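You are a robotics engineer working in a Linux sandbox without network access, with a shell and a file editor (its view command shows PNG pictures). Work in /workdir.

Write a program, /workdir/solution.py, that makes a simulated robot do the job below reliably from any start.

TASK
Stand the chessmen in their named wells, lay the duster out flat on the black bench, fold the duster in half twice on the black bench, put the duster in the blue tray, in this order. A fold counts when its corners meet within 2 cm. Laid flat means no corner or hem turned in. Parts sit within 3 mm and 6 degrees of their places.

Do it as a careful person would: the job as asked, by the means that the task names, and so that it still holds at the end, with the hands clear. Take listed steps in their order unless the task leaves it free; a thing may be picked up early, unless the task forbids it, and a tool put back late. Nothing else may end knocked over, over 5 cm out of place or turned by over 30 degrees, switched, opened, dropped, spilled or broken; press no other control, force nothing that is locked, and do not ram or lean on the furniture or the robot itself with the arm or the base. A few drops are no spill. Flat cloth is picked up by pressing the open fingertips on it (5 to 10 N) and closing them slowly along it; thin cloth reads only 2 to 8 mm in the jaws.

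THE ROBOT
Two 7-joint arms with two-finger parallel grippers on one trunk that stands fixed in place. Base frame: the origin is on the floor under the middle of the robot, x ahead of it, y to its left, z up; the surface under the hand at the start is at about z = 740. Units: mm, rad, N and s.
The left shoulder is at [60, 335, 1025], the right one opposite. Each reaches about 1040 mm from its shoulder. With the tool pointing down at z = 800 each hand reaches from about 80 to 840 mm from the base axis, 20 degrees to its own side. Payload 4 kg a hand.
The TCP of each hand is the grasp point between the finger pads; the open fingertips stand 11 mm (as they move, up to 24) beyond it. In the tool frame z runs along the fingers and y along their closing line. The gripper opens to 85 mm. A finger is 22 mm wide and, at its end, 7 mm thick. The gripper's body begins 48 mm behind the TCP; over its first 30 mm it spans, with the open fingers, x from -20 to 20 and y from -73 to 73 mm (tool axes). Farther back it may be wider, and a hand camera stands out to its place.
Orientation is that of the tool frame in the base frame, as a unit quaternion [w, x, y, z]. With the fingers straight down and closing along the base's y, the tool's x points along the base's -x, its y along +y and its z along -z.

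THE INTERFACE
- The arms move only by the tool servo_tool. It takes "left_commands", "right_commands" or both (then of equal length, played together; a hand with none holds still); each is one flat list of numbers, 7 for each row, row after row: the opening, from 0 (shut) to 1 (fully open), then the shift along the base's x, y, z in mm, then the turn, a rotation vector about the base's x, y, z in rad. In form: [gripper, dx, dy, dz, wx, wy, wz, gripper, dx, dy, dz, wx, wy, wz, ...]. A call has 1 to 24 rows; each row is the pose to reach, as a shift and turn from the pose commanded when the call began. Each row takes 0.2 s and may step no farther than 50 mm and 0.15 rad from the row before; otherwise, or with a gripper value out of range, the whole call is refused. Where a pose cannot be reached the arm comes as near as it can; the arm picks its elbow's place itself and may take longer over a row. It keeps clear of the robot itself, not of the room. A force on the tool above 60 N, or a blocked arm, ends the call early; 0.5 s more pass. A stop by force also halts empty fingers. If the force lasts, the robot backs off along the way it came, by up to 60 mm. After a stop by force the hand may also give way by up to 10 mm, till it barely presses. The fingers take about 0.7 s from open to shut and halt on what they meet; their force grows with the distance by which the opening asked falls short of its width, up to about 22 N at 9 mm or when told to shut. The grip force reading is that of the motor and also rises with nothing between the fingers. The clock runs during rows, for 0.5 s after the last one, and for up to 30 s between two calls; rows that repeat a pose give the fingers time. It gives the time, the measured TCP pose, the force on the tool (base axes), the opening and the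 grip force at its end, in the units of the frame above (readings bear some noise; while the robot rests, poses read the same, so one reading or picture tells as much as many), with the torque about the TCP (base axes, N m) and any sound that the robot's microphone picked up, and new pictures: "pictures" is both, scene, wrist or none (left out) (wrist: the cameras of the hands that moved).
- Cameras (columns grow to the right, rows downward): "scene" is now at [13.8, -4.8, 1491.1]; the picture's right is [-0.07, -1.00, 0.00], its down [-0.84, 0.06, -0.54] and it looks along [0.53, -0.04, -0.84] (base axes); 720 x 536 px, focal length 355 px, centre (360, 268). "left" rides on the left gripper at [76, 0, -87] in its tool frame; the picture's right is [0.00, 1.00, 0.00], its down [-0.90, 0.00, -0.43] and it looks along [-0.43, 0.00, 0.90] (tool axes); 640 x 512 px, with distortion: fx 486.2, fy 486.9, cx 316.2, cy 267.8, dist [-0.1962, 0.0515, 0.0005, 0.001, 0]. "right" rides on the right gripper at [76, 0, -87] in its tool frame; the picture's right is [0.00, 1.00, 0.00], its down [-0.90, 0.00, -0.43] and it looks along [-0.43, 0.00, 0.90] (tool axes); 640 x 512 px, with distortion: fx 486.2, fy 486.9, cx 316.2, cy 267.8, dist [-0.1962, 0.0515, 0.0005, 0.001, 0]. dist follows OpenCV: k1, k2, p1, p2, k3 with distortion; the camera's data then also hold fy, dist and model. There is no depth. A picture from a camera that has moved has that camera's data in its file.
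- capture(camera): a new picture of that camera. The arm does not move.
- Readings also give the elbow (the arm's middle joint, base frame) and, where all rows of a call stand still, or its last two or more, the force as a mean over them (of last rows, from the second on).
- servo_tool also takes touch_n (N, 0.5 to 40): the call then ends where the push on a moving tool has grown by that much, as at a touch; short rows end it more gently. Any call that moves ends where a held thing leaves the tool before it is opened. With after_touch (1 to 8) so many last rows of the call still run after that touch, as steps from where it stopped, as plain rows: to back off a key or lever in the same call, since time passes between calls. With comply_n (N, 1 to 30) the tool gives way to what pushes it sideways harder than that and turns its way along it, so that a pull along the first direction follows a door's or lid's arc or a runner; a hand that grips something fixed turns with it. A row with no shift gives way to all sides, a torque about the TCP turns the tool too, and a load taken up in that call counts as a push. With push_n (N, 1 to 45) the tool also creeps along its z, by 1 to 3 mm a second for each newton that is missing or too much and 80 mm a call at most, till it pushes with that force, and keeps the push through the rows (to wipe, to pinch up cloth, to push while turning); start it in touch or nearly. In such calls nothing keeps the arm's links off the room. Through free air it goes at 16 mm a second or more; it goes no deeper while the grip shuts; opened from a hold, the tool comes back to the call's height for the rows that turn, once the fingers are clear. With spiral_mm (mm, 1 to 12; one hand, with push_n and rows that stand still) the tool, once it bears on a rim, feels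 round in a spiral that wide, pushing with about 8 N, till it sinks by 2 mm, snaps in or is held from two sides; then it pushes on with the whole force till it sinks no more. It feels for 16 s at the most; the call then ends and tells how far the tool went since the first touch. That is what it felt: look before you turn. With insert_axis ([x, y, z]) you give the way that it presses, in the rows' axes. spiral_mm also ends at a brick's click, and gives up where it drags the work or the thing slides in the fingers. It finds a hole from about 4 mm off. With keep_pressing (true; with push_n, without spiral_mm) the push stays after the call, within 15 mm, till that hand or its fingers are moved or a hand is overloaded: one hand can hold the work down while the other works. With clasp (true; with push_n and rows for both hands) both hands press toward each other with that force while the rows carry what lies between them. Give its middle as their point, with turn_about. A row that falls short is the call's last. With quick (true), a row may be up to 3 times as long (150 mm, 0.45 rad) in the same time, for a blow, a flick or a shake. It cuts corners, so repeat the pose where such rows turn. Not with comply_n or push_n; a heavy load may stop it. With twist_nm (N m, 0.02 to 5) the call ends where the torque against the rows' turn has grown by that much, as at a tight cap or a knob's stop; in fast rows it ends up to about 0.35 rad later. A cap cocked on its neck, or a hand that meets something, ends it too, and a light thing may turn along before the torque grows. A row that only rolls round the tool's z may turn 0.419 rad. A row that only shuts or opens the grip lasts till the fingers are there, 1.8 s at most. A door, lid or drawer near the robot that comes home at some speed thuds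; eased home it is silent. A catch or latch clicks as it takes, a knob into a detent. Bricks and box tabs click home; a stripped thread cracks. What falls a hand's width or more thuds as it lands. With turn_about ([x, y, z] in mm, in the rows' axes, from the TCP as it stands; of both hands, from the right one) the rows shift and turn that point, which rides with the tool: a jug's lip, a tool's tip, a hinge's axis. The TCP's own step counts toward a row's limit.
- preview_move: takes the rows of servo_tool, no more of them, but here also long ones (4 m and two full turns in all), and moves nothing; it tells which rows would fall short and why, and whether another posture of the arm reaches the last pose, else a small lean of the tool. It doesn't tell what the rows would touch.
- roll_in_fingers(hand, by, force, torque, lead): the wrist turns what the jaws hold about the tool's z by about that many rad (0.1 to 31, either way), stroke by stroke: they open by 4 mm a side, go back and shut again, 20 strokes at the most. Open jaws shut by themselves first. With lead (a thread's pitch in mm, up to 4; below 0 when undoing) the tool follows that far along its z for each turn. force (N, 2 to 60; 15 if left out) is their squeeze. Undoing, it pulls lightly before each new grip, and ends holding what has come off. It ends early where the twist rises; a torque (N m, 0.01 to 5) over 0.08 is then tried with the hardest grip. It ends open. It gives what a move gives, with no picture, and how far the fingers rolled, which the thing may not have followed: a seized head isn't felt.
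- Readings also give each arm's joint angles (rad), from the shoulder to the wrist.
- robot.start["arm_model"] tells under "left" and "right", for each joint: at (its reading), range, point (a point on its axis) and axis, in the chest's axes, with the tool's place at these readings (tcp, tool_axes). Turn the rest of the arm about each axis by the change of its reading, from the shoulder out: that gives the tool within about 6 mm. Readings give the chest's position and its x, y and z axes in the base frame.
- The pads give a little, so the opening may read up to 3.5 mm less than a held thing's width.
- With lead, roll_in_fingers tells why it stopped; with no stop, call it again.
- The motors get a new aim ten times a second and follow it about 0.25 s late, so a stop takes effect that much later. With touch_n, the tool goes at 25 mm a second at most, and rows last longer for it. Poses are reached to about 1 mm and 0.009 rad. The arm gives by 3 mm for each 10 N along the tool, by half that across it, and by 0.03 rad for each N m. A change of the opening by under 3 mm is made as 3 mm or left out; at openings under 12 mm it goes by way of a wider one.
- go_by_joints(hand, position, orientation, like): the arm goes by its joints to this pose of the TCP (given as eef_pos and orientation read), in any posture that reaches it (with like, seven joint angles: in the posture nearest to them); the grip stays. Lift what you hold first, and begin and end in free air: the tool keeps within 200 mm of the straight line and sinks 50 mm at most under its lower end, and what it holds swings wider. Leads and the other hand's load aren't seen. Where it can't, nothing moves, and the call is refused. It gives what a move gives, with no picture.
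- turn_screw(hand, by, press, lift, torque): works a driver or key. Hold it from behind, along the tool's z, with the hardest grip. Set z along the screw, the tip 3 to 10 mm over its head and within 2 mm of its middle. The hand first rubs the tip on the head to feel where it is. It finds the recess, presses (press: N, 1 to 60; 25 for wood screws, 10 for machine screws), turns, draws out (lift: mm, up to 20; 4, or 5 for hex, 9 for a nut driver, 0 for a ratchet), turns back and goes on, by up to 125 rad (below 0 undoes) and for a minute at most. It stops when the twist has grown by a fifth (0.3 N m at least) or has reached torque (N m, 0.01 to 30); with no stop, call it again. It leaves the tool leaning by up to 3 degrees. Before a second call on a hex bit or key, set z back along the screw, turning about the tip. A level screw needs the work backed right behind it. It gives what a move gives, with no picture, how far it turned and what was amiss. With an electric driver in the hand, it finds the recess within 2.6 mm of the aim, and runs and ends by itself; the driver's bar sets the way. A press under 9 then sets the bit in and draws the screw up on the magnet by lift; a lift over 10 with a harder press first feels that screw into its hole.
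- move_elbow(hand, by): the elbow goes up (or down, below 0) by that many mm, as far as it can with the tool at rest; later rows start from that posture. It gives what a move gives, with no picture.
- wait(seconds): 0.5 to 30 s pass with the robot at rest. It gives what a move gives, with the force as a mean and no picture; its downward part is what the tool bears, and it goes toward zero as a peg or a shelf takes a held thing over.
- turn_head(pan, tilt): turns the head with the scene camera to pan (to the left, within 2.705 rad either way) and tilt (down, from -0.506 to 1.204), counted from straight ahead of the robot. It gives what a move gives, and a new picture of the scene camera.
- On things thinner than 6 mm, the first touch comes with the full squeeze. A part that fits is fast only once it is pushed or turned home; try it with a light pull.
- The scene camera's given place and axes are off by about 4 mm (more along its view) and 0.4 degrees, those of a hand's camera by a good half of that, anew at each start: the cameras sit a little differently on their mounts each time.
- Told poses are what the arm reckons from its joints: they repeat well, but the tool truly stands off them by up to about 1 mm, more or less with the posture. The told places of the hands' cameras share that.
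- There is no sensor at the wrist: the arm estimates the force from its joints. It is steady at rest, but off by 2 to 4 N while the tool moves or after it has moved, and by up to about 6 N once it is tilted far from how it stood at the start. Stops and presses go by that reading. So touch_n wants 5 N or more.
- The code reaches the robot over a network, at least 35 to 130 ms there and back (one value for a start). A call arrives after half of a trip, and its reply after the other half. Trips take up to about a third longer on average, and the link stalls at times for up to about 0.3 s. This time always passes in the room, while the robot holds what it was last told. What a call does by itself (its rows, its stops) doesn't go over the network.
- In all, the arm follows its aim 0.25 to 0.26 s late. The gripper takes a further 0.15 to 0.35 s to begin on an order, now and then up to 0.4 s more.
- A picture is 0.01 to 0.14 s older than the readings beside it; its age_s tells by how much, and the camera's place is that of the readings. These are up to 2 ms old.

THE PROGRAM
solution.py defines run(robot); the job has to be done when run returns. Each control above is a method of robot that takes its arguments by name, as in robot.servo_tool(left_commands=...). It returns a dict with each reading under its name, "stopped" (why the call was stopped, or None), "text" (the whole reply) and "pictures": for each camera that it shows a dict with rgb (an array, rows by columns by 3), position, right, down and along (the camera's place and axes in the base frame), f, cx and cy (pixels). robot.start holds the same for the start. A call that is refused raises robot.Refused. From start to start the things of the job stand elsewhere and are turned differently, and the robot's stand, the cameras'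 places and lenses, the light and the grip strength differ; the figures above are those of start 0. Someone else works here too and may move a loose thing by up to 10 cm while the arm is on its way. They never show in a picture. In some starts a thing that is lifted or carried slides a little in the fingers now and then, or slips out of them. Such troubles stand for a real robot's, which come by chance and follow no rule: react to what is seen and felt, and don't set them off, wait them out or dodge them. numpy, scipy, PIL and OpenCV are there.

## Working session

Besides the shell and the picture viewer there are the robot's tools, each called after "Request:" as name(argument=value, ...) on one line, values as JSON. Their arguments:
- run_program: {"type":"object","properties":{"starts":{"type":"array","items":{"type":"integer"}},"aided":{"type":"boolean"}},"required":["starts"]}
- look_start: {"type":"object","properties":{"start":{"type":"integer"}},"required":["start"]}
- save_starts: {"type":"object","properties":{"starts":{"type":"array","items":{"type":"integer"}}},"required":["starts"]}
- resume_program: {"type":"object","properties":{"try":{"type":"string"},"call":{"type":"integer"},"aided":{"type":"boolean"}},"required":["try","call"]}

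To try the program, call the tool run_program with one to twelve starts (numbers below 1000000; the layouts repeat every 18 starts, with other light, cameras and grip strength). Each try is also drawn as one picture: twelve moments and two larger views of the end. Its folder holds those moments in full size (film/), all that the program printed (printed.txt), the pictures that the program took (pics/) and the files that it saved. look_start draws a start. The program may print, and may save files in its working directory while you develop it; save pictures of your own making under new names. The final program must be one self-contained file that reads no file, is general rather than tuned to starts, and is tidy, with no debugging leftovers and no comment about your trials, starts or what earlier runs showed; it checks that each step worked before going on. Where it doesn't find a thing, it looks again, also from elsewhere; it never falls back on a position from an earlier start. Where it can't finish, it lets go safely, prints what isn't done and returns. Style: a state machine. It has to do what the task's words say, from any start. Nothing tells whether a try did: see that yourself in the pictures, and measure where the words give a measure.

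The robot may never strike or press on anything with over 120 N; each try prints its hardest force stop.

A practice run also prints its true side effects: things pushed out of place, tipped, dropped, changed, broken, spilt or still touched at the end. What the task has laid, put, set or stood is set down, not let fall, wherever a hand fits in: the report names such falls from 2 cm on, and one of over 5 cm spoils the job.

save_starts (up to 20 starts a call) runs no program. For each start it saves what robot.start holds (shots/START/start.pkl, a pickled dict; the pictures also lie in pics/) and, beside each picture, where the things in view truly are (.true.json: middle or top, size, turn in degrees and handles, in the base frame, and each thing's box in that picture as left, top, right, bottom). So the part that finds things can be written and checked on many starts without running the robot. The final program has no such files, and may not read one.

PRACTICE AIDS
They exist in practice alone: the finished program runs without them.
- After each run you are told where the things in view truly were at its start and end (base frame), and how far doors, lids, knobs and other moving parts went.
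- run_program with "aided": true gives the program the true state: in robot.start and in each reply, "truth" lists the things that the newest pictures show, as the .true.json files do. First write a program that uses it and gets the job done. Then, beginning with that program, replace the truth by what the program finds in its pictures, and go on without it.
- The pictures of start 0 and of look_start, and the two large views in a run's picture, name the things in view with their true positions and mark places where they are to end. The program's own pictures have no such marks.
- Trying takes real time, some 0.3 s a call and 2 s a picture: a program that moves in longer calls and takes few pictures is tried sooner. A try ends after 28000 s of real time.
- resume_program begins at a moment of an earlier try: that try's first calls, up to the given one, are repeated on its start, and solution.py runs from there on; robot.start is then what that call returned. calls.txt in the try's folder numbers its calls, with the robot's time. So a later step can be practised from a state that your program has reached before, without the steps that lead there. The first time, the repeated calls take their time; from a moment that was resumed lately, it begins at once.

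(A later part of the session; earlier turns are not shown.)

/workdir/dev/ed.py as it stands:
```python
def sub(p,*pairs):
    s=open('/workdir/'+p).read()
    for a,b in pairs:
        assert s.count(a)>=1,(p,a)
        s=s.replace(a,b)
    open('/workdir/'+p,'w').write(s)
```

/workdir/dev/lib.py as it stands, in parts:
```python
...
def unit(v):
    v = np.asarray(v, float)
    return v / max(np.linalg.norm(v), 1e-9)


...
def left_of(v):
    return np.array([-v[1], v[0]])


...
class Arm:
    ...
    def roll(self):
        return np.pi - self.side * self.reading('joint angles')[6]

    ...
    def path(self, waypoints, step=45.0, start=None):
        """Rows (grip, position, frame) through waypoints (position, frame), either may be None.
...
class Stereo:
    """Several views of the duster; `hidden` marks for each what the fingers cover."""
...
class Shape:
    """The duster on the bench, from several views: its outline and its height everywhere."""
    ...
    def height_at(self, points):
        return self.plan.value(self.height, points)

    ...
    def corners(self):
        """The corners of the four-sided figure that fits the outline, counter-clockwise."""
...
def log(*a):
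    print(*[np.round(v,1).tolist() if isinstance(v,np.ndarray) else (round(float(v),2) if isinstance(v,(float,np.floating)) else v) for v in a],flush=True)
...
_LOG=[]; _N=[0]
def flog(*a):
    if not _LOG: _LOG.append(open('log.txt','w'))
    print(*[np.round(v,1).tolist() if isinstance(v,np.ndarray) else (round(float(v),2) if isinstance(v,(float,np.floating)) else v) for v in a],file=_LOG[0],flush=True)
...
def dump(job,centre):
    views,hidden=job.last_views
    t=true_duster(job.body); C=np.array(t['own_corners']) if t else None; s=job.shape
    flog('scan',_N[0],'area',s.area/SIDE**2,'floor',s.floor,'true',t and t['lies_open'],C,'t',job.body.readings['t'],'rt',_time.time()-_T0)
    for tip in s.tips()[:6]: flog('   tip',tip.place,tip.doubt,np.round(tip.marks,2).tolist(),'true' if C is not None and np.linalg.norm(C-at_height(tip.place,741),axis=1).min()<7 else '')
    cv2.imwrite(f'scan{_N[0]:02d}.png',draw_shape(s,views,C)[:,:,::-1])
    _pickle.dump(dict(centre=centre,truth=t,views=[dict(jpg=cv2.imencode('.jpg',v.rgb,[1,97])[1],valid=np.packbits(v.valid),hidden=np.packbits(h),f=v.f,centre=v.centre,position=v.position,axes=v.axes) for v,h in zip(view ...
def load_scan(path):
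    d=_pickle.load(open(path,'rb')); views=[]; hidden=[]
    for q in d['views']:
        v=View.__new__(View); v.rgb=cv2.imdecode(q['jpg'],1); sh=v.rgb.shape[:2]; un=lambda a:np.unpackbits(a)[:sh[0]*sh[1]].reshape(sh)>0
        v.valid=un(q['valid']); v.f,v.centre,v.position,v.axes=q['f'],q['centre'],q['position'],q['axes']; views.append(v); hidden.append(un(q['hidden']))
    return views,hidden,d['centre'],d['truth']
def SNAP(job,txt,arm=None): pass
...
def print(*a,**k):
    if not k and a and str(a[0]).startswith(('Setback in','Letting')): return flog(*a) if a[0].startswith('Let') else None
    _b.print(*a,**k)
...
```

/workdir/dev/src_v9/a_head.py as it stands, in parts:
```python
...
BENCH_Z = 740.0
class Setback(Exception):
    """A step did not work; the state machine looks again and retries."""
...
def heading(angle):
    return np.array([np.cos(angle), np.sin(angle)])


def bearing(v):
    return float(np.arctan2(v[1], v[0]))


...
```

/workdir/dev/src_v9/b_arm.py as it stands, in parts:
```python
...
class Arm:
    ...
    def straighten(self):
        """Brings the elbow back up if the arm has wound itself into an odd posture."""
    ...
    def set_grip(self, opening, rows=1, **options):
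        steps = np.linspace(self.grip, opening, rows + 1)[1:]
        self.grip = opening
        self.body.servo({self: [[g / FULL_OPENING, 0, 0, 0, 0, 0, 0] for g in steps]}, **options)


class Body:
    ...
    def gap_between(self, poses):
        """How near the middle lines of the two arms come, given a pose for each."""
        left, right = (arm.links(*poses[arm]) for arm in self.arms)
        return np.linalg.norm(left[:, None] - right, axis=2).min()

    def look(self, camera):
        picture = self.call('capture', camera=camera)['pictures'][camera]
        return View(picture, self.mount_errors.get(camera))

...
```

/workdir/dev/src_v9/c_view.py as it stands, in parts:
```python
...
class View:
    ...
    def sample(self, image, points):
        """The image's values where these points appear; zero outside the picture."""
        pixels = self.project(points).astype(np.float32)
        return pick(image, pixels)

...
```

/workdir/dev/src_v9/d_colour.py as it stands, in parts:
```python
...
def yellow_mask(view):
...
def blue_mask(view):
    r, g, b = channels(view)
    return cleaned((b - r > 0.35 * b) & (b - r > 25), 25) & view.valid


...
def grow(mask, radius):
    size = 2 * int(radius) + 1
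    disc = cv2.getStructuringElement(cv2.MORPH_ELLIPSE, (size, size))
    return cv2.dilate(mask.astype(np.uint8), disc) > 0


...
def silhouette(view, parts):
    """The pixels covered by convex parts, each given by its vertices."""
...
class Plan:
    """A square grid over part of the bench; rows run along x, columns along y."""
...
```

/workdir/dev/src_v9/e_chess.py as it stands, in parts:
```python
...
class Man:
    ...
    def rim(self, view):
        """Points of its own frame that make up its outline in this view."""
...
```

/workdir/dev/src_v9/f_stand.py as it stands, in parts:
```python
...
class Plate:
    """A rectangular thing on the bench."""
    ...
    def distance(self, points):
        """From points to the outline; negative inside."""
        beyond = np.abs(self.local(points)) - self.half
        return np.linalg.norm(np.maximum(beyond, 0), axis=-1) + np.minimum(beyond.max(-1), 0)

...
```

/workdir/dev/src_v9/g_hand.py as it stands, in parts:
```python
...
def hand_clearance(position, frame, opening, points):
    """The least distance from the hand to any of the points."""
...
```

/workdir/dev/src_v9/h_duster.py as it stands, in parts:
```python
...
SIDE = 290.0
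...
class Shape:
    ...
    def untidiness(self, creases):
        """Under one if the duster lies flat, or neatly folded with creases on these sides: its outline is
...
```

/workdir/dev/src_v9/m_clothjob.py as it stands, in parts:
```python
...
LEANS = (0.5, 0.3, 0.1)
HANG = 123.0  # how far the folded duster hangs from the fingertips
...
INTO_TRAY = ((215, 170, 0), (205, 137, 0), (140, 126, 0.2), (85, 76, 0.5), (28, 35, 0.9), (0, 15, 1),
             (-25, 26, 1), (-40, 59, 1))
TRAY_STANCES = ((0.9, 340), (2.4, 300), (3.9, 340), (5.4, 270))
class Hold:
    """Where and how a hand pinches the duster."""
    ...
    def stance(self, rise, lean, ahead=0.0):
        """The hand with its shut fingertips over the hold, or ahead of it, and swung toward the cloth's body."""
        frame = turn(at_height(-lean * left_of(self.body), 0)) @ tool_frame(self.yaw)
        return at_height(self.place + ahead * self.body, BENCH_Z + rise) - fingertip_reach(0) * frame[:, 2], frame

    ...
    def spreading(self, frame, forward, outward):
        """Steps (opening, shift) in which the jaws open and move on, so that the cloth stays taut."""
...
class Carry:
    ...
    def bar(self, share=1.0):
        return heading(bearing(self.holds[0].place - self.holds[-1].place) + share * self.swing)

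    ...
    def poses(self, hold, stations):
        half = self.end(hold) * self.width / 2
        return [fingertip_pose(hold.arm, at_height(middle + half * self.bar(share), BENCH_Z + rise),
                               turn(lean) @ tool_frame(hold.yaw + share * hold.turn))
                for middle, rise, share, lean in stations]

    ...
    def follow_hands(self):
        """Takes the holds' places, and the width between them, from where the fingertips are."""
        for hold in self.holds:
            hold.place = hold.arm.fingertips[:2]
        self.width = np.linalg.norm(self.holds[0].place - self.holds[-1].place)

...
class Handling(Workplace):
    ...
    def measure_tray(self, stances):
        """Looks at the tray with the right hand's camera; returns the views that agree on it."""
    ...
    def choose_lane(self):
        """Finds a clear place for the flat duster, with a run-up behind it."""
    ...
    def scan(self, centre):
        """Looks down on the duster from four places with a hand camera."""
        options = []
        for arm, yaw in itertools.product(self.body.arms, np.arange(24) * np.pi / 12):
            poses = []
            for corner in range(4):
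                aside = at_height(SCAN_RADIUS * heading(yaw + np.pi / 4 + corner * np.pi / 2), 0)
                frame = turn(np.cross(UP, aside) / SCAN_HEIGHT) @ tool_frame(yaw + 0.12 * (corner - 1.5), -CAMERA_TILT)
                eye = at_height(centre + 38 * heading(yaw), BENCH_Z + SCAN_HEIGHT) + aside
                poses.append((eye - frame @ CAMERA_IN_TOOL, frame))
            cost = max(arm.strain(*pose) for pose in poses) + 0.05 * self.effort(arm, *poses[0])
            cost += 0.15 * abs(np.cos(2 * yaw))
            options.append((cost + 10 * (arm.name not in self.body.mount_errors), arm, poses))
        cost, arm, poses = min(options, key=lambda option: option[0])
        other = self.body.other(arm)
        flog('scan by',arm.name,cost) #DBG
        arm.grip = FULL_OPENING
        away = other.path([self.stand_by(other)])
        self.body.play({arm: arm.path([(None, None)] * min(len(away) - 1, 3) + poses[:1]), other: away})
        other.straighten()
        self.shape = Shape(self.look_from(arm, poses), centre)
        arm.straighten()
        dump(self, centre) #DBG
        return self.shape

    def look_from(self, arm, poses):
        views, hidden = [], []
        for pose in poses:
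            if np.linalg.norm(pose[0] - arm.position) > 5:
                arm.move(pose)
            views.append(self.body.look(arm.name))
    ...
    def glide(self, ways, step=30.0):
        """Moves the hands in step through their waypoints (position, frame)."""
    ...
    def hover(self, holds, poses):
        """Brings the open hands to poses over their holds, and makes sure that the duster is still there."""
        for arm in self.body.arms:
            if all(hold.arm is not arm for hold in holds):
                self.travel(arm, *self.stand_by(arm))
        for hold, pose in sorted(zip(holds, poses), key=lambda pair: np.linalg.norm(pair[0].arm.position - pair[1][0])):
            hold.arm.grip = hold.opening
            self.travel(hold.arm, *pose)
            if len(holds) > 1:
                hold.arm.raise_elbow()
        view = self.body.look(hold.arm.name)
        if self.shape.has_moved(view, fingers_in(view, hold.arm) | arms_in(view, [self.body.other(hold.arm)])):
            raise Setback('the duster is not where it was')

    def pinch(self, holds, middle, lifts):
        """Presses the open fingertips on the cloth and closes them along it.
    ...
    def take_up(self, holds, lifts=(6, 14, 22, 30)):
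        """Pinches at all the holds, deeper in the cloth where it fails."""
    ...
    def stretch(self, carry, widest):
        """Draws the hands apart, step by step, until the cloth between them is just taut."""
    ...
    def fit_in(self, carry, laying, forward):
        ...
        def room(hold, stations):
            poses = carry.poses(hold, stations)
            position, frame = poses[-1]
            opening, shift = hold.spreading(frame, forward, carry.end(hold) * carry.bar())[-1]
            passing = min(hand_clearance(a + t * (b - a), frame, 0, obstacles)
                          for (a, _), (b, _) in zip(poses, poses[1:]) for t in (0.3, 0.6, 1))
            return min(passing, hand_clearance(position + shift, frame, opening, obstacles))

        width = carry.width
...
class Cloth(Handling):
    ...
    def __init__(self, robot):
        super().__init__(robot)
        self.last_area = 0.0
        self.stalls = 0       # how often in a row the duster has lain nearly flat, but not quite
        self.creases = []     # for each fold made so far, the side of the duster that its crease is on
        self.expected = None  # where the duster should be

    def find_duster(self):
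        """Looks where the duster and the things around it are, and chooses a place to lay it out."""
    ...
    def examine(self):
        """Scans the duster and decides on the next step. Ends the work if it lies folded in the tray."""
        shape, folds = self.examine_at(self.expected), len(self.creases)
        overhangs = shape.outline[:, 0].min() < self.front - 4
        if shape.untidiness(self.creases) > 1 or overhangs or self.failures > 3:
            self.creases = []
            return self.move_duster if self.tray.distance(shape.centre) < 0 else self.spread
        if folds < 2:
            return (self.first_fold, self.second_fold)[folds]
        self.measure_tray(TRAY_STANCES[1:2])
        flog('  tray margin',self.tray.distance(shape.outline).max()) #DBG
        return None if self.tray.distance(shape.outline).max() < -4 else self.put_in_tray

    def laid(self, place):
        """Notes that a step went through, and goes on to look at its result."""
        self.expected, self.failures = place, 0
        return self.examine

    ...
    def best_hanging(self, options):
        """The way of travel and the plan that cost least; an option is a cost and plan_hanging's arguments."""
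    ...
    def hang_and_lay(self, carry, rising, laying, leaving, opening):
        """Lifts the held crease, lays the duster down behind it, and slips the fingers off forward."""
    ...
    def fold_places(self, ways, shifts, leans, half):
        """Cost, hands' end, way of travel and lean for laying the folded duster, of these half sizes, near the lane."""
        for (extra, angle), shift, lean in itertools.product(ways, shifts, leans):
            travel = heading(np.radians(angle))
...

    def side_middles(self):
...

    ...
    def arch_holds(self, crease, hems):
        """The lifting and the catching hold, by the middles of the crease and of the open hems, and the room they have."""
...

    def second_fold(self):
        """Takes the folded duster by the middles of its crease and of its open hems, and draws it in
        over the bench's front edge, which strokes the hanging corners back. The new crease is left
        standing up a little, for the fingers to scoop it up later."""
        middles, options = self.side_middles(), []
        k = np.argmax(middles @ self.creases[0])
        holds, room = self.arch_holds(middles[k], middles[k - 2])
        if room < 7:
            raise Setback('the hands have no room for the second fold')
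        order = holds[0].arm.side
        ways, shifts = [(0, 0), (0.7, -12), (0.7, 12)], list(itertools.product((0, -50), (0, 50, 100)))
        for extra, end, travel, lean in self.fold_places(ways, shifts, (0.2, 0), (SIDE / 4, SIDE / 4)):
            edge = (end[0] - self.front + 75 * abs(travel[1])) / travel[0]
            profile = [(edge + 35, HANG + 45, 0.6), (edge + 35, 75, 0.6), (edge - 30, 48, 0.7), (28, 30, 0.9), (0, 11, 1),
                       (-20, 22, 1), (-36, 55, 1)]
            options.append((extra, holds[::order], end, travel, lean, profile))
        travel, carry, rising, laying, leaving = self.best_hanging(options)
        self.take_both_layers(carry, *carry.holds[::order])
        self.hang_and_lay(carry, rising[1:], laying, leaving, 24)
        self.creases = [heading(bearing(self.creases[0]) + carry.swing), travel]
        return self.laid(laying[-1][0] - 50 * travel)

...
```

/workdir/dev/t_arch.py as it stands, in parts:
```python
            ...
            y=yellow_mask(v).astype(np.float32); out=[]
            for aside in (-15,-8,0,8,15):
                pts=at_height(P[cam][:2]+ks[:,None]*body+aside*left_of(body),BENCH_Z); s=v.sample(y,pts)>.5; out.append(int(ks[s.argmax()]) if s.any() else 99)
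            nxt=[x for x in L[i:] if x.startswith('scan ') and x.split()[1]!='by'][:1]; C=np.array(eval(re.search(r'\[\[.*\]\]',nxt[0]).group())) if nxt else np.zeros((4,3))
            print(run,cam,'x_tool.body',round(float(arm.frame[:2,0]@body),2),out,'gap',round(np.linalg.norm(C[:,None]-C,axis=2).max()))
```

View /workdir/pics/m.png

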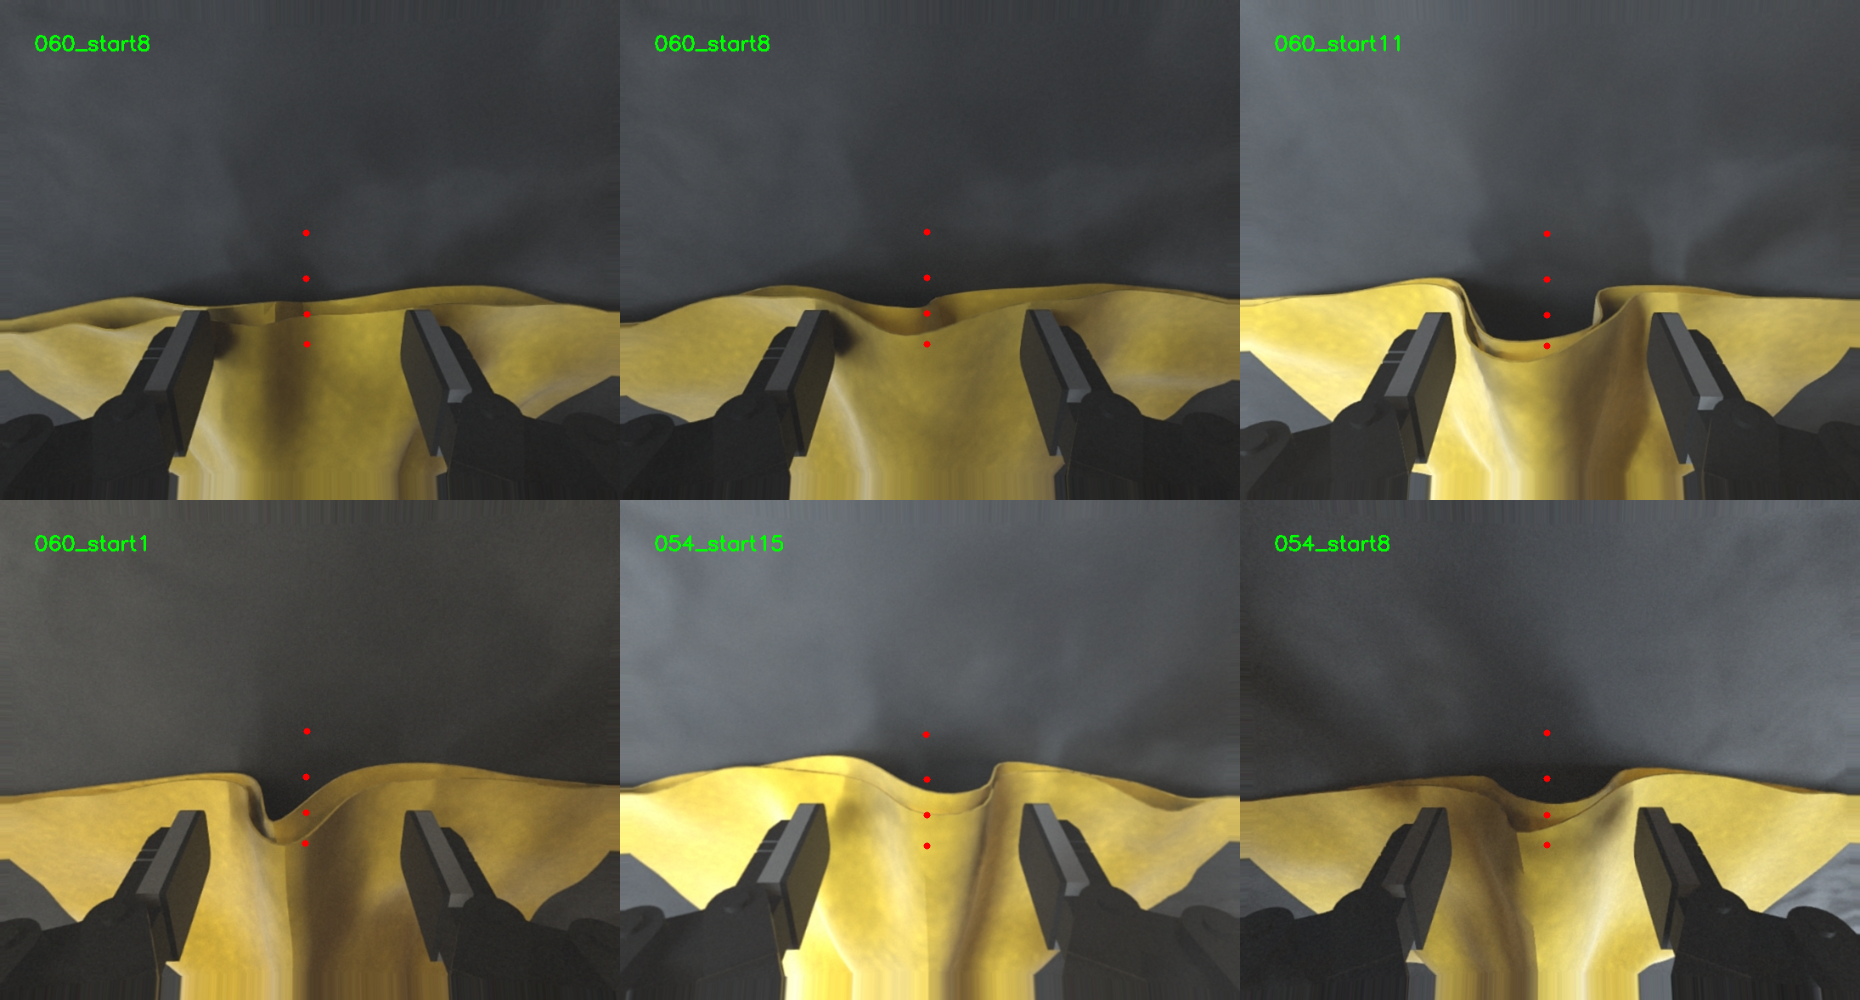

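```bash
cd /workdir; python3 - <<'EOF'
s=open('dev/t_arch.py').read()
s=s.replace("for aside in (-15,-8,0,8,15):","for aside in range(-70,71,5):").replace("out,'gap'","'depth',max(out[10:19])-np.mean([min(out[:7]),min(out[-7:])]),max(out[10:19])-np.median(out[:6]+out[-6:]),'sides',min(out[:7]),min(out[-7:]),'gap'")
open('dev/t_arch.py','w').write(s)
EOF
python3 dev/t_arch.py 054,060; sed -n 1,60p src/j_workplace.py; cat src/d_colour.py src/c_view.py; sed -n 1,78p src/a_head.py
```

```text
054_start0 right x_tool.body -0.96 depth 13.0 10.5 sides -7 -5 gap 92
054_start10 left x_tool.body -0.96 depth 15.5 14.0 sides -4 -5 gap 11
054_start15 left x_tool.body -0.96 depth 16.0 12.5 sides -11 -7 gap 11
054_start16 right x_tool.body -0.96 depth 34.5 32.0 sides -6 -5 gap 6
054_start4 left x_tool.body -0.96 depth 14.5 11.0 sides -6 -9 gap 9
054_start7 right x_tool.body -0.96 depth 19.5 16.5 sides -12 -11 gap 19
054_start8 right x_tool.body -0.96 depth 21.5 18.5 sides 0 -5 gap 19
060_start0 left x_tool.body -0.96 depth 53.0 52.0 sides 0 -2 gap 21
060_start1 left x_tool.body -0.95 depth 28.0 25.0 sides -1 -7 gap 11
060_start11 left x_tool.body -0.96 depth 36.0 33.0 sides -1 3 gap 19
060_start12 left x_tool.body -0.96 depth 104.0 101.5 sides -4 -6 gap 14
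060_start13 right x_tool.body -0.96 depth 51.5 49.0 sides -4 -3 gap 13
060_start14 left x_tool.body -0.95 depth 24.5 23.0 sides 3 0 gap 10
060_start16 right x_tool.body -0.96 depth 24.0 20.5 sides -8 -4 gap 21
060_start17 right x_tool.body -0.96 depth 43.5 41.5 sides -1 0 gap 17
060_start2 left x_tool.body -0.96 depth 44.0 43.0 sides -3 -1 gap 9
060_start3 left x_tool.body -0.96 depth 44.0 42.5 sides 2 0 gap 16
060_start6 right x_tool.body -0.96 depth 101.0 99.5 sides -4 0 gap 15
060_start8 left x_tool.body -0.95 depth 7.0 6.5 sides 9 5 gap 122
060_start8 left x_tool.body -0.96 depth 13.5 12.5 sides 4 3 gap 26

# ---------------------------------------------------------------- the workplace

CAMERA_IN_TOOL = np.array([76.0, 0.0, -87.0])


class Workplace:
    """What is known about the bench, and safe ways over it."""

    def __init__(self, robot):
        self.body = Body(robot)
        self.left, self.right = self.body.arms
        self.front = self.stand = self.leaflet = self.tray = None
        self.labels = None   # the name of each well
        self.seated = set()  # the wells that have their chessmen
        self.loose = []      # the other chessmen
        self.spots = []      # red things that are not recognised yet
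        self.heap = None     # points on the duster, while it is only in the way
        self.failures = 0    # setbacks since the job last got on
        self.chance = np.random.default_rng(0)

    def whim(self):
        """A cost by chance that grows with the failures, so that a plan that failed is not just repeated."""
        return self.chance.uniform(0, min(self.failures, 4))

    def seated_man(self, well):
        return Man(KINDS[self.labels[well]], self.stand.place(WELLS[well], WELL_FLOOR), turn_z(self.stand.yaw))

    @property
    def men(self):
        return self.loose + [self.seated_man(well) for well in self.seated]

    def loose_places(self):
        return [man.middle[:2] for man in self.loose] + self.spots

    def others(self, man):
        return [other for other in self.men if not man or np.linalg.norm(other.middle - man.middle) > 10]

    def obstacles(self, but=None):
        """Points on everything that the hands must keep clear of."""
        points = [np.zeros((0, 3)), *(man.envelope for man in self.others(but))]
        points += [Man(KINDS['KING'], at_height(spot, BENCH_Z), np.eye(3)).envelope for spot in self.spots]
        if self.stand:
            points.append(self.stand.place(Plan(-Stand.half, Stand.half + 1, 10).points.reshape(-1, 2)))
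        if self.leaflet:
            points.append(self.leaflet.points)
        if self.tray:
            points.append(self.tray.place(edge_model(Tray.half, 0)[0][::2]))
        if self.heap is not None:
            points.append(self.heap)
        return np.concatenate(points)

    def travel(self, arm, goal, frame, load=None, step=45.0):
        """Goes up, over and down to a pose, at the lowest height that is clear.

        `load` holds points of what is carried, in the tool frame.
        """
        goal, start, points = np.asarray(goal, float), arm.position, self.obstacles()
        outward = unit((start + goal)[:2] / 2 - arm.shoulder[:2])


def channels(view):
    return cv2.GaussianBlur(view.rgb.astype(np.float32), (0, 0), 0.6).transpose(2, 0, 1)


def cleaned(mask, smallest):
    """The mask without specks and pinholes of fewer pixels than `smallest`."""
    for _ in range(2):
        _, labels, stats, _ = cv2.connectedComponentsWithStats(mask.astype(np.uint8))
        mask = ~(mask & (stats[:, cv2.CC_STAT_AREA] >= smallest)[labels])
    return mask


def red_mask(view):
    r, g, b = channels(view)
    excess = r - np.maximum(g, b)
    core = cleaned((excess > 0.36 * r) & (excess > 16) & (g - b < 0.2 * excess), 6)
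    tint = np.clip(np.median(excess / (r + 1)), 0, 0.15)
    faint = (excess > (0.09 + tint) * r + 4) & (g - b < 0.45 * excess) & grow(core, 25)
    mask = cleaned(ndimage.binary_propagation(core, mask=core | faint), 25)
    inside = ndimage.binary_erosion(mask, iterations=3)
    return cleaned(mask & (inside | (excess > 0.5 * cv2.dilate(excess, np.ones((5, 5))))), 25) & view.valid


def yellow_mask(view):
    r, g, b = channels(view)
    excess = g - b
    core = cleaned((excess > 0.42 * g) & (excess > 18) & (g > 0.68 * r), 25)
    plateau = cv2.dilate(excess, np.ones((5, 5)))
    faint = (excess > 0.2 * g + 3) & (g > 0.62 * r) & (excess > 0.5 * plateau)
    near = ndimage.distance_transform_edt(~core) < 14
    mask = ndimage.binary_propagation(core, mask=core | (faint & near))
    mask &= (excess > 0.5 * plateau) | ndimage.binary_erosion(ndimage.binary_fill_holes(mask), iterations=3)
    holes = ndimage.binary_fill_holes(mask)
    return (mask | holes & ~grow(cleaned(holes & (excess < 0.1 * g), 150), 2)) & view.valid


def blue_mask(view):
    r, g, b = channels(view)
    return cleaned((b - r > 0.35 * b) & (b - r > 25), 25) & view.valid


def paleness(view):
    """Log brightness of the weakest colour: high on the stand and the leaflet."""
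    return np.log(channels(view).min(0) + 10)


def signed_distance(mask):
    """Pixels to the mask's outline, negative inside."""
    def distance(m):
        return cv2.distanceTransform(m.astype(np.uint8), cv2.DIST_L2, cv2.DIST_MASK_PRECISE)
    field = np.where(mask, 0.5 - distance(mask), distance(~mask) - 0.5)
    return cv2.GaussianBlur(field.astype(np.float32), (0, 0), 1.0)


def grow(mask, radius):
    size = 2 * int(radius) + 1
    disc = cv2.getStructuringElement(cv2.MORPH_ELLIPSE, (size, size))
    return cv2.dilate(mask.astype(np.uint8), disc) > 0


def blobs(mask, smallest=1):
    """The mask's connected parts as arrays of pixels, the largest first."""
    count, labels, stats, _ = cv2.connectedComponentsWithStats(mask.astype(np.uint8))
    order = sorted(range(1, count), key=lambda k: -stats[k, cv2.CC_STAT_AREA])
    return [np.argwhere(labels == k)[:, ::-1] for k in order
            if stats[k, cv2.CC_STAT_AREA] >= smallest]


def silhouette(view, parts):
    """The pixels covered by convex parts, each given by its vertices."""
    mask = np.zeros(view.valid.shape, np.uint8)
    for part in parts:
        pixels = np.clip(view.project(part), -4000, 4000)
        cv2.fillConvexPoly(mask, cv2.convexHull(np.round(pixels * 8).astype(np.int32)), 1, shift=3)
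    return mask > 0


class Plan:
    """A square grid over part of the bench; rows run along x, columns along y."""

    def __init__(self, low, high, cell):
        self.low, self.cell = np.array(low, float), cell
        axes = [np.arange(a, b, cell) for a, b in zip(low, high)]
        self.points = np.stack(np.meshgrid(*axes, indexing='ij'), -1)
        self.shape = self.points.shape[:2]

    def holds(self, xy):
        return bool(np.all((self.low < xy) & (xy < self.points[-1, -1])))

    def of(self, view, image, z=BENCH_Z):
        return view.sample(image, at_height(self.points, z))

    def pixels(self, xy):
        return ((np.asarray(xy, float)[..., :2] - self.low) / self.cell)[..., ::-1]

    def places(self, pixels):
        return self.low + self.cell * np.asarray(pixels, float)[..., ::-1]

    def value(self, image, xy):
        return pick(image, self.pixels(xy))


# ---------------------------------------------------------------- pictures

class View:
    """A picture without lens distortion, and its pinhole camera."""

    def __init__(self, picture, mount_error=None):
        self.rgb = np.ascontiguousarray(picture['rgb'])
        self.valid = np.ones(self.rgb.shape[:2], bool)
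        self.f = float(picture['f'])
        self.centre = np.array([picture['cx'], picture['cy']], float)
        if 'dist' in picture:
            self._undistort(picture)
        axes = np.array([picture[k] for k in ('right', 'down', 'along')], float).T
        self.told = np.array(picture['position'], float), Rotation.from_matrix(axes).as_matrix()
        self.correct(np.zeros(6) if mount_error is None else mount_error)

    def _undistort(self, picture, border=45):
        height, width = self.valid.shape
        lens = np.array([[self.f, 0, self.centre[0]],
                         [0, picture.get('fy', self.f), self.centre[1]], [0, 0, 1]])
        self.centre = self.centre + border
        pinhole = np.array([[self.f, 0, self.centre[0]], [0, self.f, self.centre[1]], [0, 0, 1]])
        u, v = cv2.initUndistortRectifyMap(lens, np.array(picture['dist'], float), None, pinhole,
                                           (width + 2 * border, height + 2 * border), cv2.CV_32FC1)
        self.rgb = cv2.remap(self.rgb, u, v, cv2.INTER_LINEAR, borderMode=cv2.BORDER_REPLICATE)
        self.valid = (u > 1) & (u < width - 2) & (v > 1) & (v < height - 2)

    def correct(self, mount_error):
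        """Applies the camera's mounting error: a shift and a turn in its own axes."""
        position, axes = self.told
        self.position = position + axes @ mount_error[:3]
        self.axes = axes @ turn(mount_error[3:])

    def project(self, points):
        local = (np.asarray(points, float) - self.position) @ self.axes
        return self.centre + self.f * local[..., :2] / np.maximum(local[..., 2:], 1.0)

    def rays(self, pixels):
        return at_height((np.asarray(pixels, float) - self.centre) / self.f, 1.0) @ self.axes.T

    def on_plane(self, pixels, z):
        rays = self.rays(pixels)
        return self.position + rays * (z - self.position[2]) / np.minimum(rays[..., 2:], -1e-3)

    def sample(self, image, points):
        """The image's values where these points appear; zero outside the picture."""
        pixels = self.project(points).astype(np.float32)
        return pick(image, pixels)

    def sees(self, points):
        return self.sample(self.valid, points) > 0.99


def pick(image, pixels):
    """Bilinear samples of an image at an array of pixel positions."""
    image = np.asarray(image, np.float32)
    flat = np.asarray(pixels, np.float32).reshape(-1, 2)
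    width = 1024
    padded = np.resize(flat, (-(-max(len(flat), 1) // width), width, 2))
    values = cv2.remap(image, padded, None, cv2.INTER_LINEAR).reshape(-1, *image.shape[2:])
    return values[:len(flat)].reshape(np.shape(pixels)[:-1] + image.shape[2:])

"""Stand the chessmen in their wells, then lay out, fold and put away the duster.

Units are mm, rad and N, in the robot's base frame. The job is a state machine (class Job);
every state looks before it acts and checks its own result.
"""
import contextlib
import copy
import itertools

import cv2
import numpy as np
from scipy import ndimage
from scipy.optimize import least_squares, linear_sum_assignment
from scipy.spatial.transform import Rotation

UP = np.array([0.0, 0.0, 1.0])
BENCH_Z = 740.0


class Setback(Exception):
    """A step did not work; the state machine looks again and retries."""


# ---------------------------------------------------------------- geometry

def unit(v):
    v = np.asarray(v, float)
    return v / max(np.linalg.norm(v), 1e-9)


def wrap(angle, period=2 * np.pi):
    return (angle + period / 2) % period - period / 2


def heading(angle):
    return np.array([np.cos(angle), np.sin(angle)])


def bearing(v):
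    return float(np.arctan2(v[1], v[0]))


def left_of(v):
    return np.array([-v[1], v[0]])


def at_height(xy, z):
    """Points in the plane, lifted to height z."""
    xy = np.asarray(xy, float)[..., :2]
    return np.concatenate([xy, np.broadcast_to(z, xy.shape[:-1])[..., None]], -1)


def turn(rotvec):
    return Rotation.from_rotvec(rotvec).as_matrix()


def turn_z(angle):
    return turn([0.0, 0.0, angle])


def rotvec_of(matrix):
    return Rotation.from_matrix(matrix).as_rotvec()


TOOL_DOWN = np.diag([-1.0, 1.0, -1.0])


def tool_frame(yaw, lean=0.0):
    """Fingers down, the camera looking toward `yaw`; `lean` swings the fingers that way too."""
    return turn_z(yaw) @ TOOL_DOWN @ turn([0.0, -lean, 0.0])


def swing_and_yaw(frame):
    """Splits a tool frame into a swing away from straight down and a yaw."""
    axis = np.cross(-UP, frame[:, 2])
    swing = unit(axis) * np.arctan2(np.linalg.norm(axis), -frame[2, 2])
    return swing, bearing(-(turn(-swing) @ frame)[:, 0])
```

```bash
cd /workdir; python3 - <<'EOF'
import sys,re,glob; sys.path.insert(0,'dev')
import lib; from lib import *
lib._LOG.append(open('/dev/null','w'))
for s,n in ((1,16),(2,23),(3,16),(6,11),(11,7),(12,9),(13,10),(14,12),(16,16),(17,9)):
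    out=[]
    for k in (n,n+1):
        views,hidden,c,t=load_scan(f'runs/060_start{s}/scan{k:02d}.pkl'); sh=Shape(Stereo(views,hidden),c); cs=sh.corners(); sides=np.roll(cs,-1,0)-cs
        j=np.argmin([left_of(unit(x))[0] for x in sides]); al=unit(sides[j]); inw=left_of(al); C=np.array(t['own_corners'])[:,:2].mean(0); mid=cs[j]+sides[j]/2; mid=mid+22*al*np.sign((C-mid)@al)
        out.append([int(round(float(sh.height_at(mid+d*inw))+sh.floor-(4 if k>n else 0))) for d in (3,8,15,25,40,70)])
    sc=[l.split()[-1] for l in open(f'runs/060_start{s}/log.txt') if ' 34 ' in l and 'pinched' in l]
    print(s,'bench',out[0],'scoop',sc,'tray',out[1])
EOF
```

```text
1 bench [15, 13, 12, 7, 5, 5] scoop ['3.6'] tray [16, 10, 8, 6, 4, 4]
2 bench [14, 13, 12, 7, 2, 2] scoop ['3.1'] tray [12, 12, 12, 8, 4, 2]
3 bench [18, 16, 14, 7, 5, 1] scoop ['2.9'] tray [12, 11, 9, 4, 1, 1]
6 bench [14, 13, 11, 8, 3, 1] scoop ['3.2'] tray [11, 10, 8, 4, 1, 1]
11 bench [14, 14, 13, 8, 5, 3] scoop ['2.8'] tray [12, 10, 7, 3, 2, 3]
12 bench [16, 16, 13, 10, 4, 6] scoop ['3.6'] tray [13, 12, 9, 5, 2, 2]
13 bench [13, 12, 11, 7, 4, 2] scoop ['4.9'] tray [6, 5, 4, 1, -1, -1]
14 bench [15, 14, 13, 10, 4, 3] scoop ['3.2'] tray [12, 12, 9, 6, 2, 1]
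16 bench [17, 16, 13, 11, 8, 6] scoop ['2.7'] tray [11, 10, 9, 7, 6, 4]
17 bench [18, 18, 15, 11, 5, 4] scoop ['2.7'] tray [14, 14, 12, 7, 1, 1]
```

```bash
cd /workdir; sed -n '/^class Plate/,/^def search_stand/p' src/f_stand.py | head -90; python3 - <<'EOF'
import sys; sys.path.insert(0,'dev')
from ed import sub
sub('src/m_clothjob.py',
("""            position, frame = poses[-1]
            opening, shift = hold.spreading(frame, forward, carry.end(hold) * carry.bar())[-1]
            passing = min(hand_clearance(a + t * (b - a), frame, 0, obstacles)
                          for (a, _), (b, _) in zip(poses, poses[1:]) for t in (0.3, 0.6, 1))
            return min(passing, hand_clearance(position + shift, frame, opening, obstacles))
""","""            position, frame = poses[-1]
            passing = [(0, a + t * (b - a)) for (a, _), (b, _) in zip(poses, poses[1:]) for t in (0.2, 0.4, 0.6, 0.8, 1)]
            passing += [(opening, position + shift)
                        for opening, shift in hold.spreading(frame, forward, carry.end(hold) * carry.bar())]
            return min(hand_clearance(place, frame, opening, obstacles) for opening, place in passing)
"""),
("""        for hold, pose in sorted(zip(holds, poses), key=lambda pair: np.linalg.norm(pair[0].arm.position - pair[1][0])):
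""","""        present = {arm: (arm.position, arm.frame) for arm in self.body.arms}
        for hold, pose in sorted(zip(holds, poses), key=lambda pair: -self.body.gap_between({**present, pair[0].arm: pair[1]})):
"""),
("""        self.shape = Shape(self.look_from(arm, poses), centre)
        arm.straighten()
""","""        stereo = self.look_from(arm, poses)
        self.shape = Shape(stereo, centre)
        arm.straighten()
"""),
("""        dump(self, centre) #DBG
        return self.shape
""","""        dump(self, centre) #DBG
        if self.lane and any(np.sum(blue_mask(view) & ~grow(silhouette(view, [self.tray.solid]), 10)) > 1200
                             for view in stereo.views):
            flog('TRAY MOVED?') #DBG
            self.measure_tray(TRAY_STANCES[1:2])
            self.choose_lane()
        return self.shape
"""),
("""        self.creases = []     # for each fold made so far, the side of the duster that its crease is on
""","""        self.creases = []     # for each fold made so far, the side of the duster that its crease is on
        self.scoops = 0       # how often the folded duster has been scooped up and laid down again
        self.folded = False   # whether it has been seen to lie squared up on the bench
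"""),
("""        if shape.untidiness(self.creases) > 1 or overhangs or self.failures > 3:
            self.creases = []
            return self.move_duster if self.tray.distance(shape.centre) < 0 else self.spread
        if folds < 2:
            return (self.first_fold, self.second_fold)[folds]
        self.measure_tray(TRAY_STANCES[1:2])
        flog('  tray margin',self.tray.distance(shape.outline).max()) #DBG
        return None if self.tray.distance(shape.outline).max() < -4 else self.put_in_tray
""","""        untidiness, mendable = shape.untidiness(self.creases), 1.7 if folds == 2 and self.scoops < 4 else 1
        if untidiness > mendable or overhangs or self.failures > 3 or self.scoops > 6:
            self.creases, self.scoops, self.folded = [], 0, False
            return self.move_duster if self.tray.distance(shape.centre) < 0 else self.spread
        self.folded |= self.scoops > 0 and untidiness <= 1
        if not self.folded:
            return (self.first_fold, self.second_fold, self.square_up)[folds]
        self.measure_tray(TRAY_STANCES[1:2])
        flog('  tray margin',self.tray.distance(shape.outline).max()) #DBG
        return None if untidiness <= 1 and self.tray.distance(shape.outline).max() < -4 else self.put_in_tray
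"""))
s=open('src/m_clothjob.py').read()
i=s.index("    def second_fold(self):")
s=s[:i]+'''    def over_front_edge(self):
        """Cost, hands' end, way of travel, lean and profile for drawing the twice folded duster in over the
        bench's front edge, which strokes the hanging corners back. The crease is left standing up a little,
        for the fingers to scoop it up later."""
        ways, shifts = [(0, 0), (0.7, -12), (0.7, 12)], list(itertools.product((0, -50), (0, 50, 100)))
        for extra, end, travel, lean in self.fold_places(ways, shifts, (0.2, 0), (SIDE / 4, SIDE / 4)):
            edge = (end[0] - self.front + 75 * abs(travel[1])) / travel[0]
            yield extra, end, travel, lean, [(edge + 35, HANG + 50, 0.6), (edge + 35, 75, 0.6), (edge - 30, 48, 0.7),
                                             (28, 30, 0.9), (0, 11, 1), (-20, 22, 1), (-36, 55, 1)]

    def second_fold(self):
        """Takes the folded duster by the middles of its crease and of its open hems, and lays the halves together."""
        middles = self.side_middles()
        k = np.argmax(middles @ self.creases[0])
        holds, room = self.arch_holds(middles[k], middles[k - 2])
        if room < 7:
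            raise Setback('the hands have no room for the second fold')
        order = holds[0].arm.side
        travel, carry, rising, laying, leaving = self.best_hanging(
            [(extra, holds[::order], *way) for extra, *way in self.over_front_edge()])
        self.take_both_layers(carry, *carry.holds[::order])
        self.hang_and_lay(carry, rising[1:], laying, leaving, 24)
        self.creases = [heading(bearing(self.creases[0]) + carry.swing), travel]
        return self.laid(laying[-1][0] - 50 * travel)

    def arch_depth(self, hold):
        """How much farther back the hems appear between a hand's open fingers than beside them."""
        view, grid = self.body.look(hold.arm.name), Plan((-50, -70), (60, 71), 2.5)
        yellow = view.sample(yellow_mask(view), Plate(*hold.place, bearing(hold.body)).place(grid.points, BENCH_Z))
        hem = grid.cell * np.sum(np.cumsum(yellow, 0) < 0.5, 0)
        return hem[20:-20].max() - (hem[:13].min() + hem[-13:].min()) / 2

    def take_both_layers(self, carry, lifting, catching):
        """A pinch at the open hems would take the upper layer only. So one hand pinches the crease and lifts,
        till both layers rise in an arch between the other hand's open fingers, which then shut on it."""
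        self.hover([lifting, catching], [lifting.pose(110), catching.stance(110, 0.3)])
        self.take_up([lifting], lifts=(3, 6))
        for rise, ahead in ((54, 7), (66, 12), (78, 18)):
            self.glide({catching.arm: [catching.stance(9, 0.3)]}, 20)
            self.glide({lifting.arm: [lifting.stance(rise, 0.3, ahead)]}, 6)
            self.glide({catching.arm: [catching.stance(18, 0.3)]}, 6)
            SNAP(self,'arch',catching.arm) #DBG
            depth = self.arch_depth(catching)
            flog('  arch',rise,depth) #DBG
            if depth > 18:
                break
        catching.arm.set_grip(14, 4)
        catching.arm.set_grip(0)
        SNAP(self,'caught',catching.arm) #DBG
        if catching.arm.opening < 2.5 or depth < 12:
            raise Setback('the arch could not be gripped')
        self.glide({hold.arm: [hold.stance(90, 0, 6)] for hold in carry.holds}, 12)
        self.stretch(carry, carry.width + 4)
        carry.width -= 2

    def scoop_holds(self):
        """For each hand a hold on the second crease, a little toward the open hems, and how far to the left
        of the crease's middle it is."""
        corners = self.shape.corners()
        sides = np.roll(corners, -1, 0) - corners
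        k = np.argmin([left_of(unit(side)) @ self.creases[1] for side in sides])
        along = unit(sides[k])
        inward, offset = left_of(along), -22 * np.sign(along @ self.creases[0])
        place = corners[k] + sides[k] / 2 + 7 * inward + offset * along
        return [Hold(arm, place, inward, 34, along, step=2.5) for arm in self.body.arms], offset

    def scoop_and_lay(self, options):
        """Scoops up the second crease, lets the layers hang even, and lays them down in the best of these ways."""
        travel, carry, rising, laying, leaving = self.best_hanging(options)
        hold = carry.holds[0]
        self.hover([hold], [hold.pose(110)])
        self.pinch([hold], hold.place, lifts=(4, 8))
        SNAP(self,'scooped',hold.arm) #DBG
        if hold.arm.opening < 2.3:
            hold.arm.set_grip(24)
            raise Setback('the fingers did not get all the layers')
        carry.follow_hands()
        self.hang_and_lay(carry, rising, laying, leaving, 24)
        self.creases, self.scoops = [heading(bearing(side) + carry.swing) for side in self.creases], self.scoops + 1
        return self.laid(laying[-1][0] - 55 * travel)

    def square_up(self):
        """Lays the folded duster on the bench once more, which brings its corners closer together."""
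        holds, offset = self.scoop_holds()
        return self.scoop_and_lay([(extra + (hold.arm is self.left), [hold], end + (9 * travel + offset * left_of(travel)), travel, *way)
                                   for extra, end, travel, *way in self.over_front_edge() for hold in holds])

    def put_in_tray(self):
        """Draws the folded duster in over the tray's rim."""
        (holds, offset), options = self.scoop_holds(), []
        square = self.tray.yaw + np.pi / 2 * round((bearing(-holds[0].body) - self.tray.yaw) / (np.pi / 2))
        for hold, slant, lean in itertools.product(holds, (0, -0.12), LEANS):
            travel = heading(square + slant)
            options.append((2 * (hold.arm is self.left) + 4 * abs(slant), [hold],
                            self.tray.centre + 55 * travel + offset * left_of(travel), travel, lean, INTO_TRAY))
        return self.scoop_and_lay(options)
'''
s=s.replace("end + (9 * travel + offset * left_of(travel)), travel, *way)","end + offset * left_of(travel), travel, *way)")
open('src/m_clothjob.py','w').write(s)
EOF
```

```text
class Plate:
    """A rectangular thing on the bench."""
    half = top = edges = None

    def __init__(self, x, y, yaw):
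        self.pose = np.array([x, y, yaw], float)
        self.centre, self.yaw = self.pose[:2], yaw
        self.axes = turn_z(yaw)[:2, :2]
        self.support = 0.0

    def place(self, points, z=None):
        return at_height(self.centre + np.asarray(points, float) @ self.axes.T, z or self.top)

    def local(self, points):
        return (np.asarray(points, float)[..., :2] - self.centre) @ self.axes

    def distance(self, points):
        """From points to the outline; negative inside."""
        beyond = np.abs(self.local(points)) - self.half
        return np.linalg.norm(np.maximum(beyond, 0), axis=-1) + np.minimum(beyond.max(-1), 0)

    @property
    def solid(self):
        corners = self.half * [(1, 1), (1, -1), (-1, -1), (-1, 1)]
        return np.concatenate([self.place(corners), self.place(corners, BENCH_Z)])


class Stand(Plate):
    half, top = np.array([105.0, 60.0]), STAND_TOP
    edges = edge_model(half, 5, WELLS)

    @staticmethod
    def shade(view):
        return channels(view).mean(0)


class Tray(Plate):
    half, top = np.array([110.0, 110.0]), BENCH_Z + 21.0
    edges = edge_model(half, 25)

    @staticmethod
    def shade(view):
        r, _, b = channels(view)
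        return np.maximum(b - r, 0)


def search_tray(view):
    """The tray's rough pose from the largest blue patch."""
    found = blobs(blue_mask(view), 400)
    if not found:
        return None
    centre, sides, angle = cv2.minAreaRect(view.on_plane(found[0], BENCH_Z + 12)[:, :2].astype(np.float32))
    return Tray(*centre, wrap(np.radians(angle), np.pi / 2)) if 180 < max(sides) < 290 else None


def search_stand(view, hidden, low, high):
class PlateView:
    """Finds the edges of a plate's top in one view."""

    def __init__(self, kind, view, hidden):
        self.kind, self.view, self.shade = kind, view, kind.shade(view)
        self.clear = ~grow(~view.valid | hidden | red_mask(view) | yellow_mask(view), 3)
        self.pixels, self.which = np.zeros((0, 2)), np.zeros(0, int)

    def find_edges(self, plate, reach):
        points, normals, on_hole = plate.edges
        offsets = np.arange(-reach - 1.5, reach + 1.51, 0.25)
        lines = plate.place(points[:, None] + offsets[:, None] * normals[:, None])
        profiles = self.view.sample(self.shade, lines)
        fall = -ndimage.gaussian_filter1d(profiles, 1.6, axis=1, order=1)[:, 5:-5] * 4
        rows, peak = np.arange(len(fall)), np.clip(fall.argmax(1), 1, fall.shape[1] - 2)
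        before, top, after = (fall[rows, peak + k] for k in (-1, 0, 1))
        offset = offsets[5 + peak] + 0.125 * (before - after) / np.minimum(before + after - 2 * top, -1e-6)
        side_shows = ~on_hole & (np.sum((plate.local(self.view.position) - points) * normals, 1) > 0)
        usable = ~side_shows & (self.view.sample(self.clear, lines).min(1) > 0.99)
        good = usable & (top > 0.012 * profiles[:, :4].mean(1) + 1) & (top >= np.maximum(before, after))
        self.which = np.flatnonzero(good)
        self.pixels = self.view.project(plate.place(points[good] + offset[good, None] * normals[good]))
        return usable.sum()

    def gaps(self, pose, rise=0.0):
        plate = self.kind(*pose)
        found = plate.local(self.view.on_plane(self.pixels, plate.top + rise))
        return np.sum((found - plate.edges[0][self.which]) * plate.edges[1][self.which], 1)

    def fit(self, plate, reaches=(7, 4, 2, 1.5), free_height=0.01):
        """Refines a plate's pose; its `support` is the share of its visible edges that fit."""
        for reach in reaches:
            usable = self.find_edges(plate, reach)
            if len(self.which) < 30:
```

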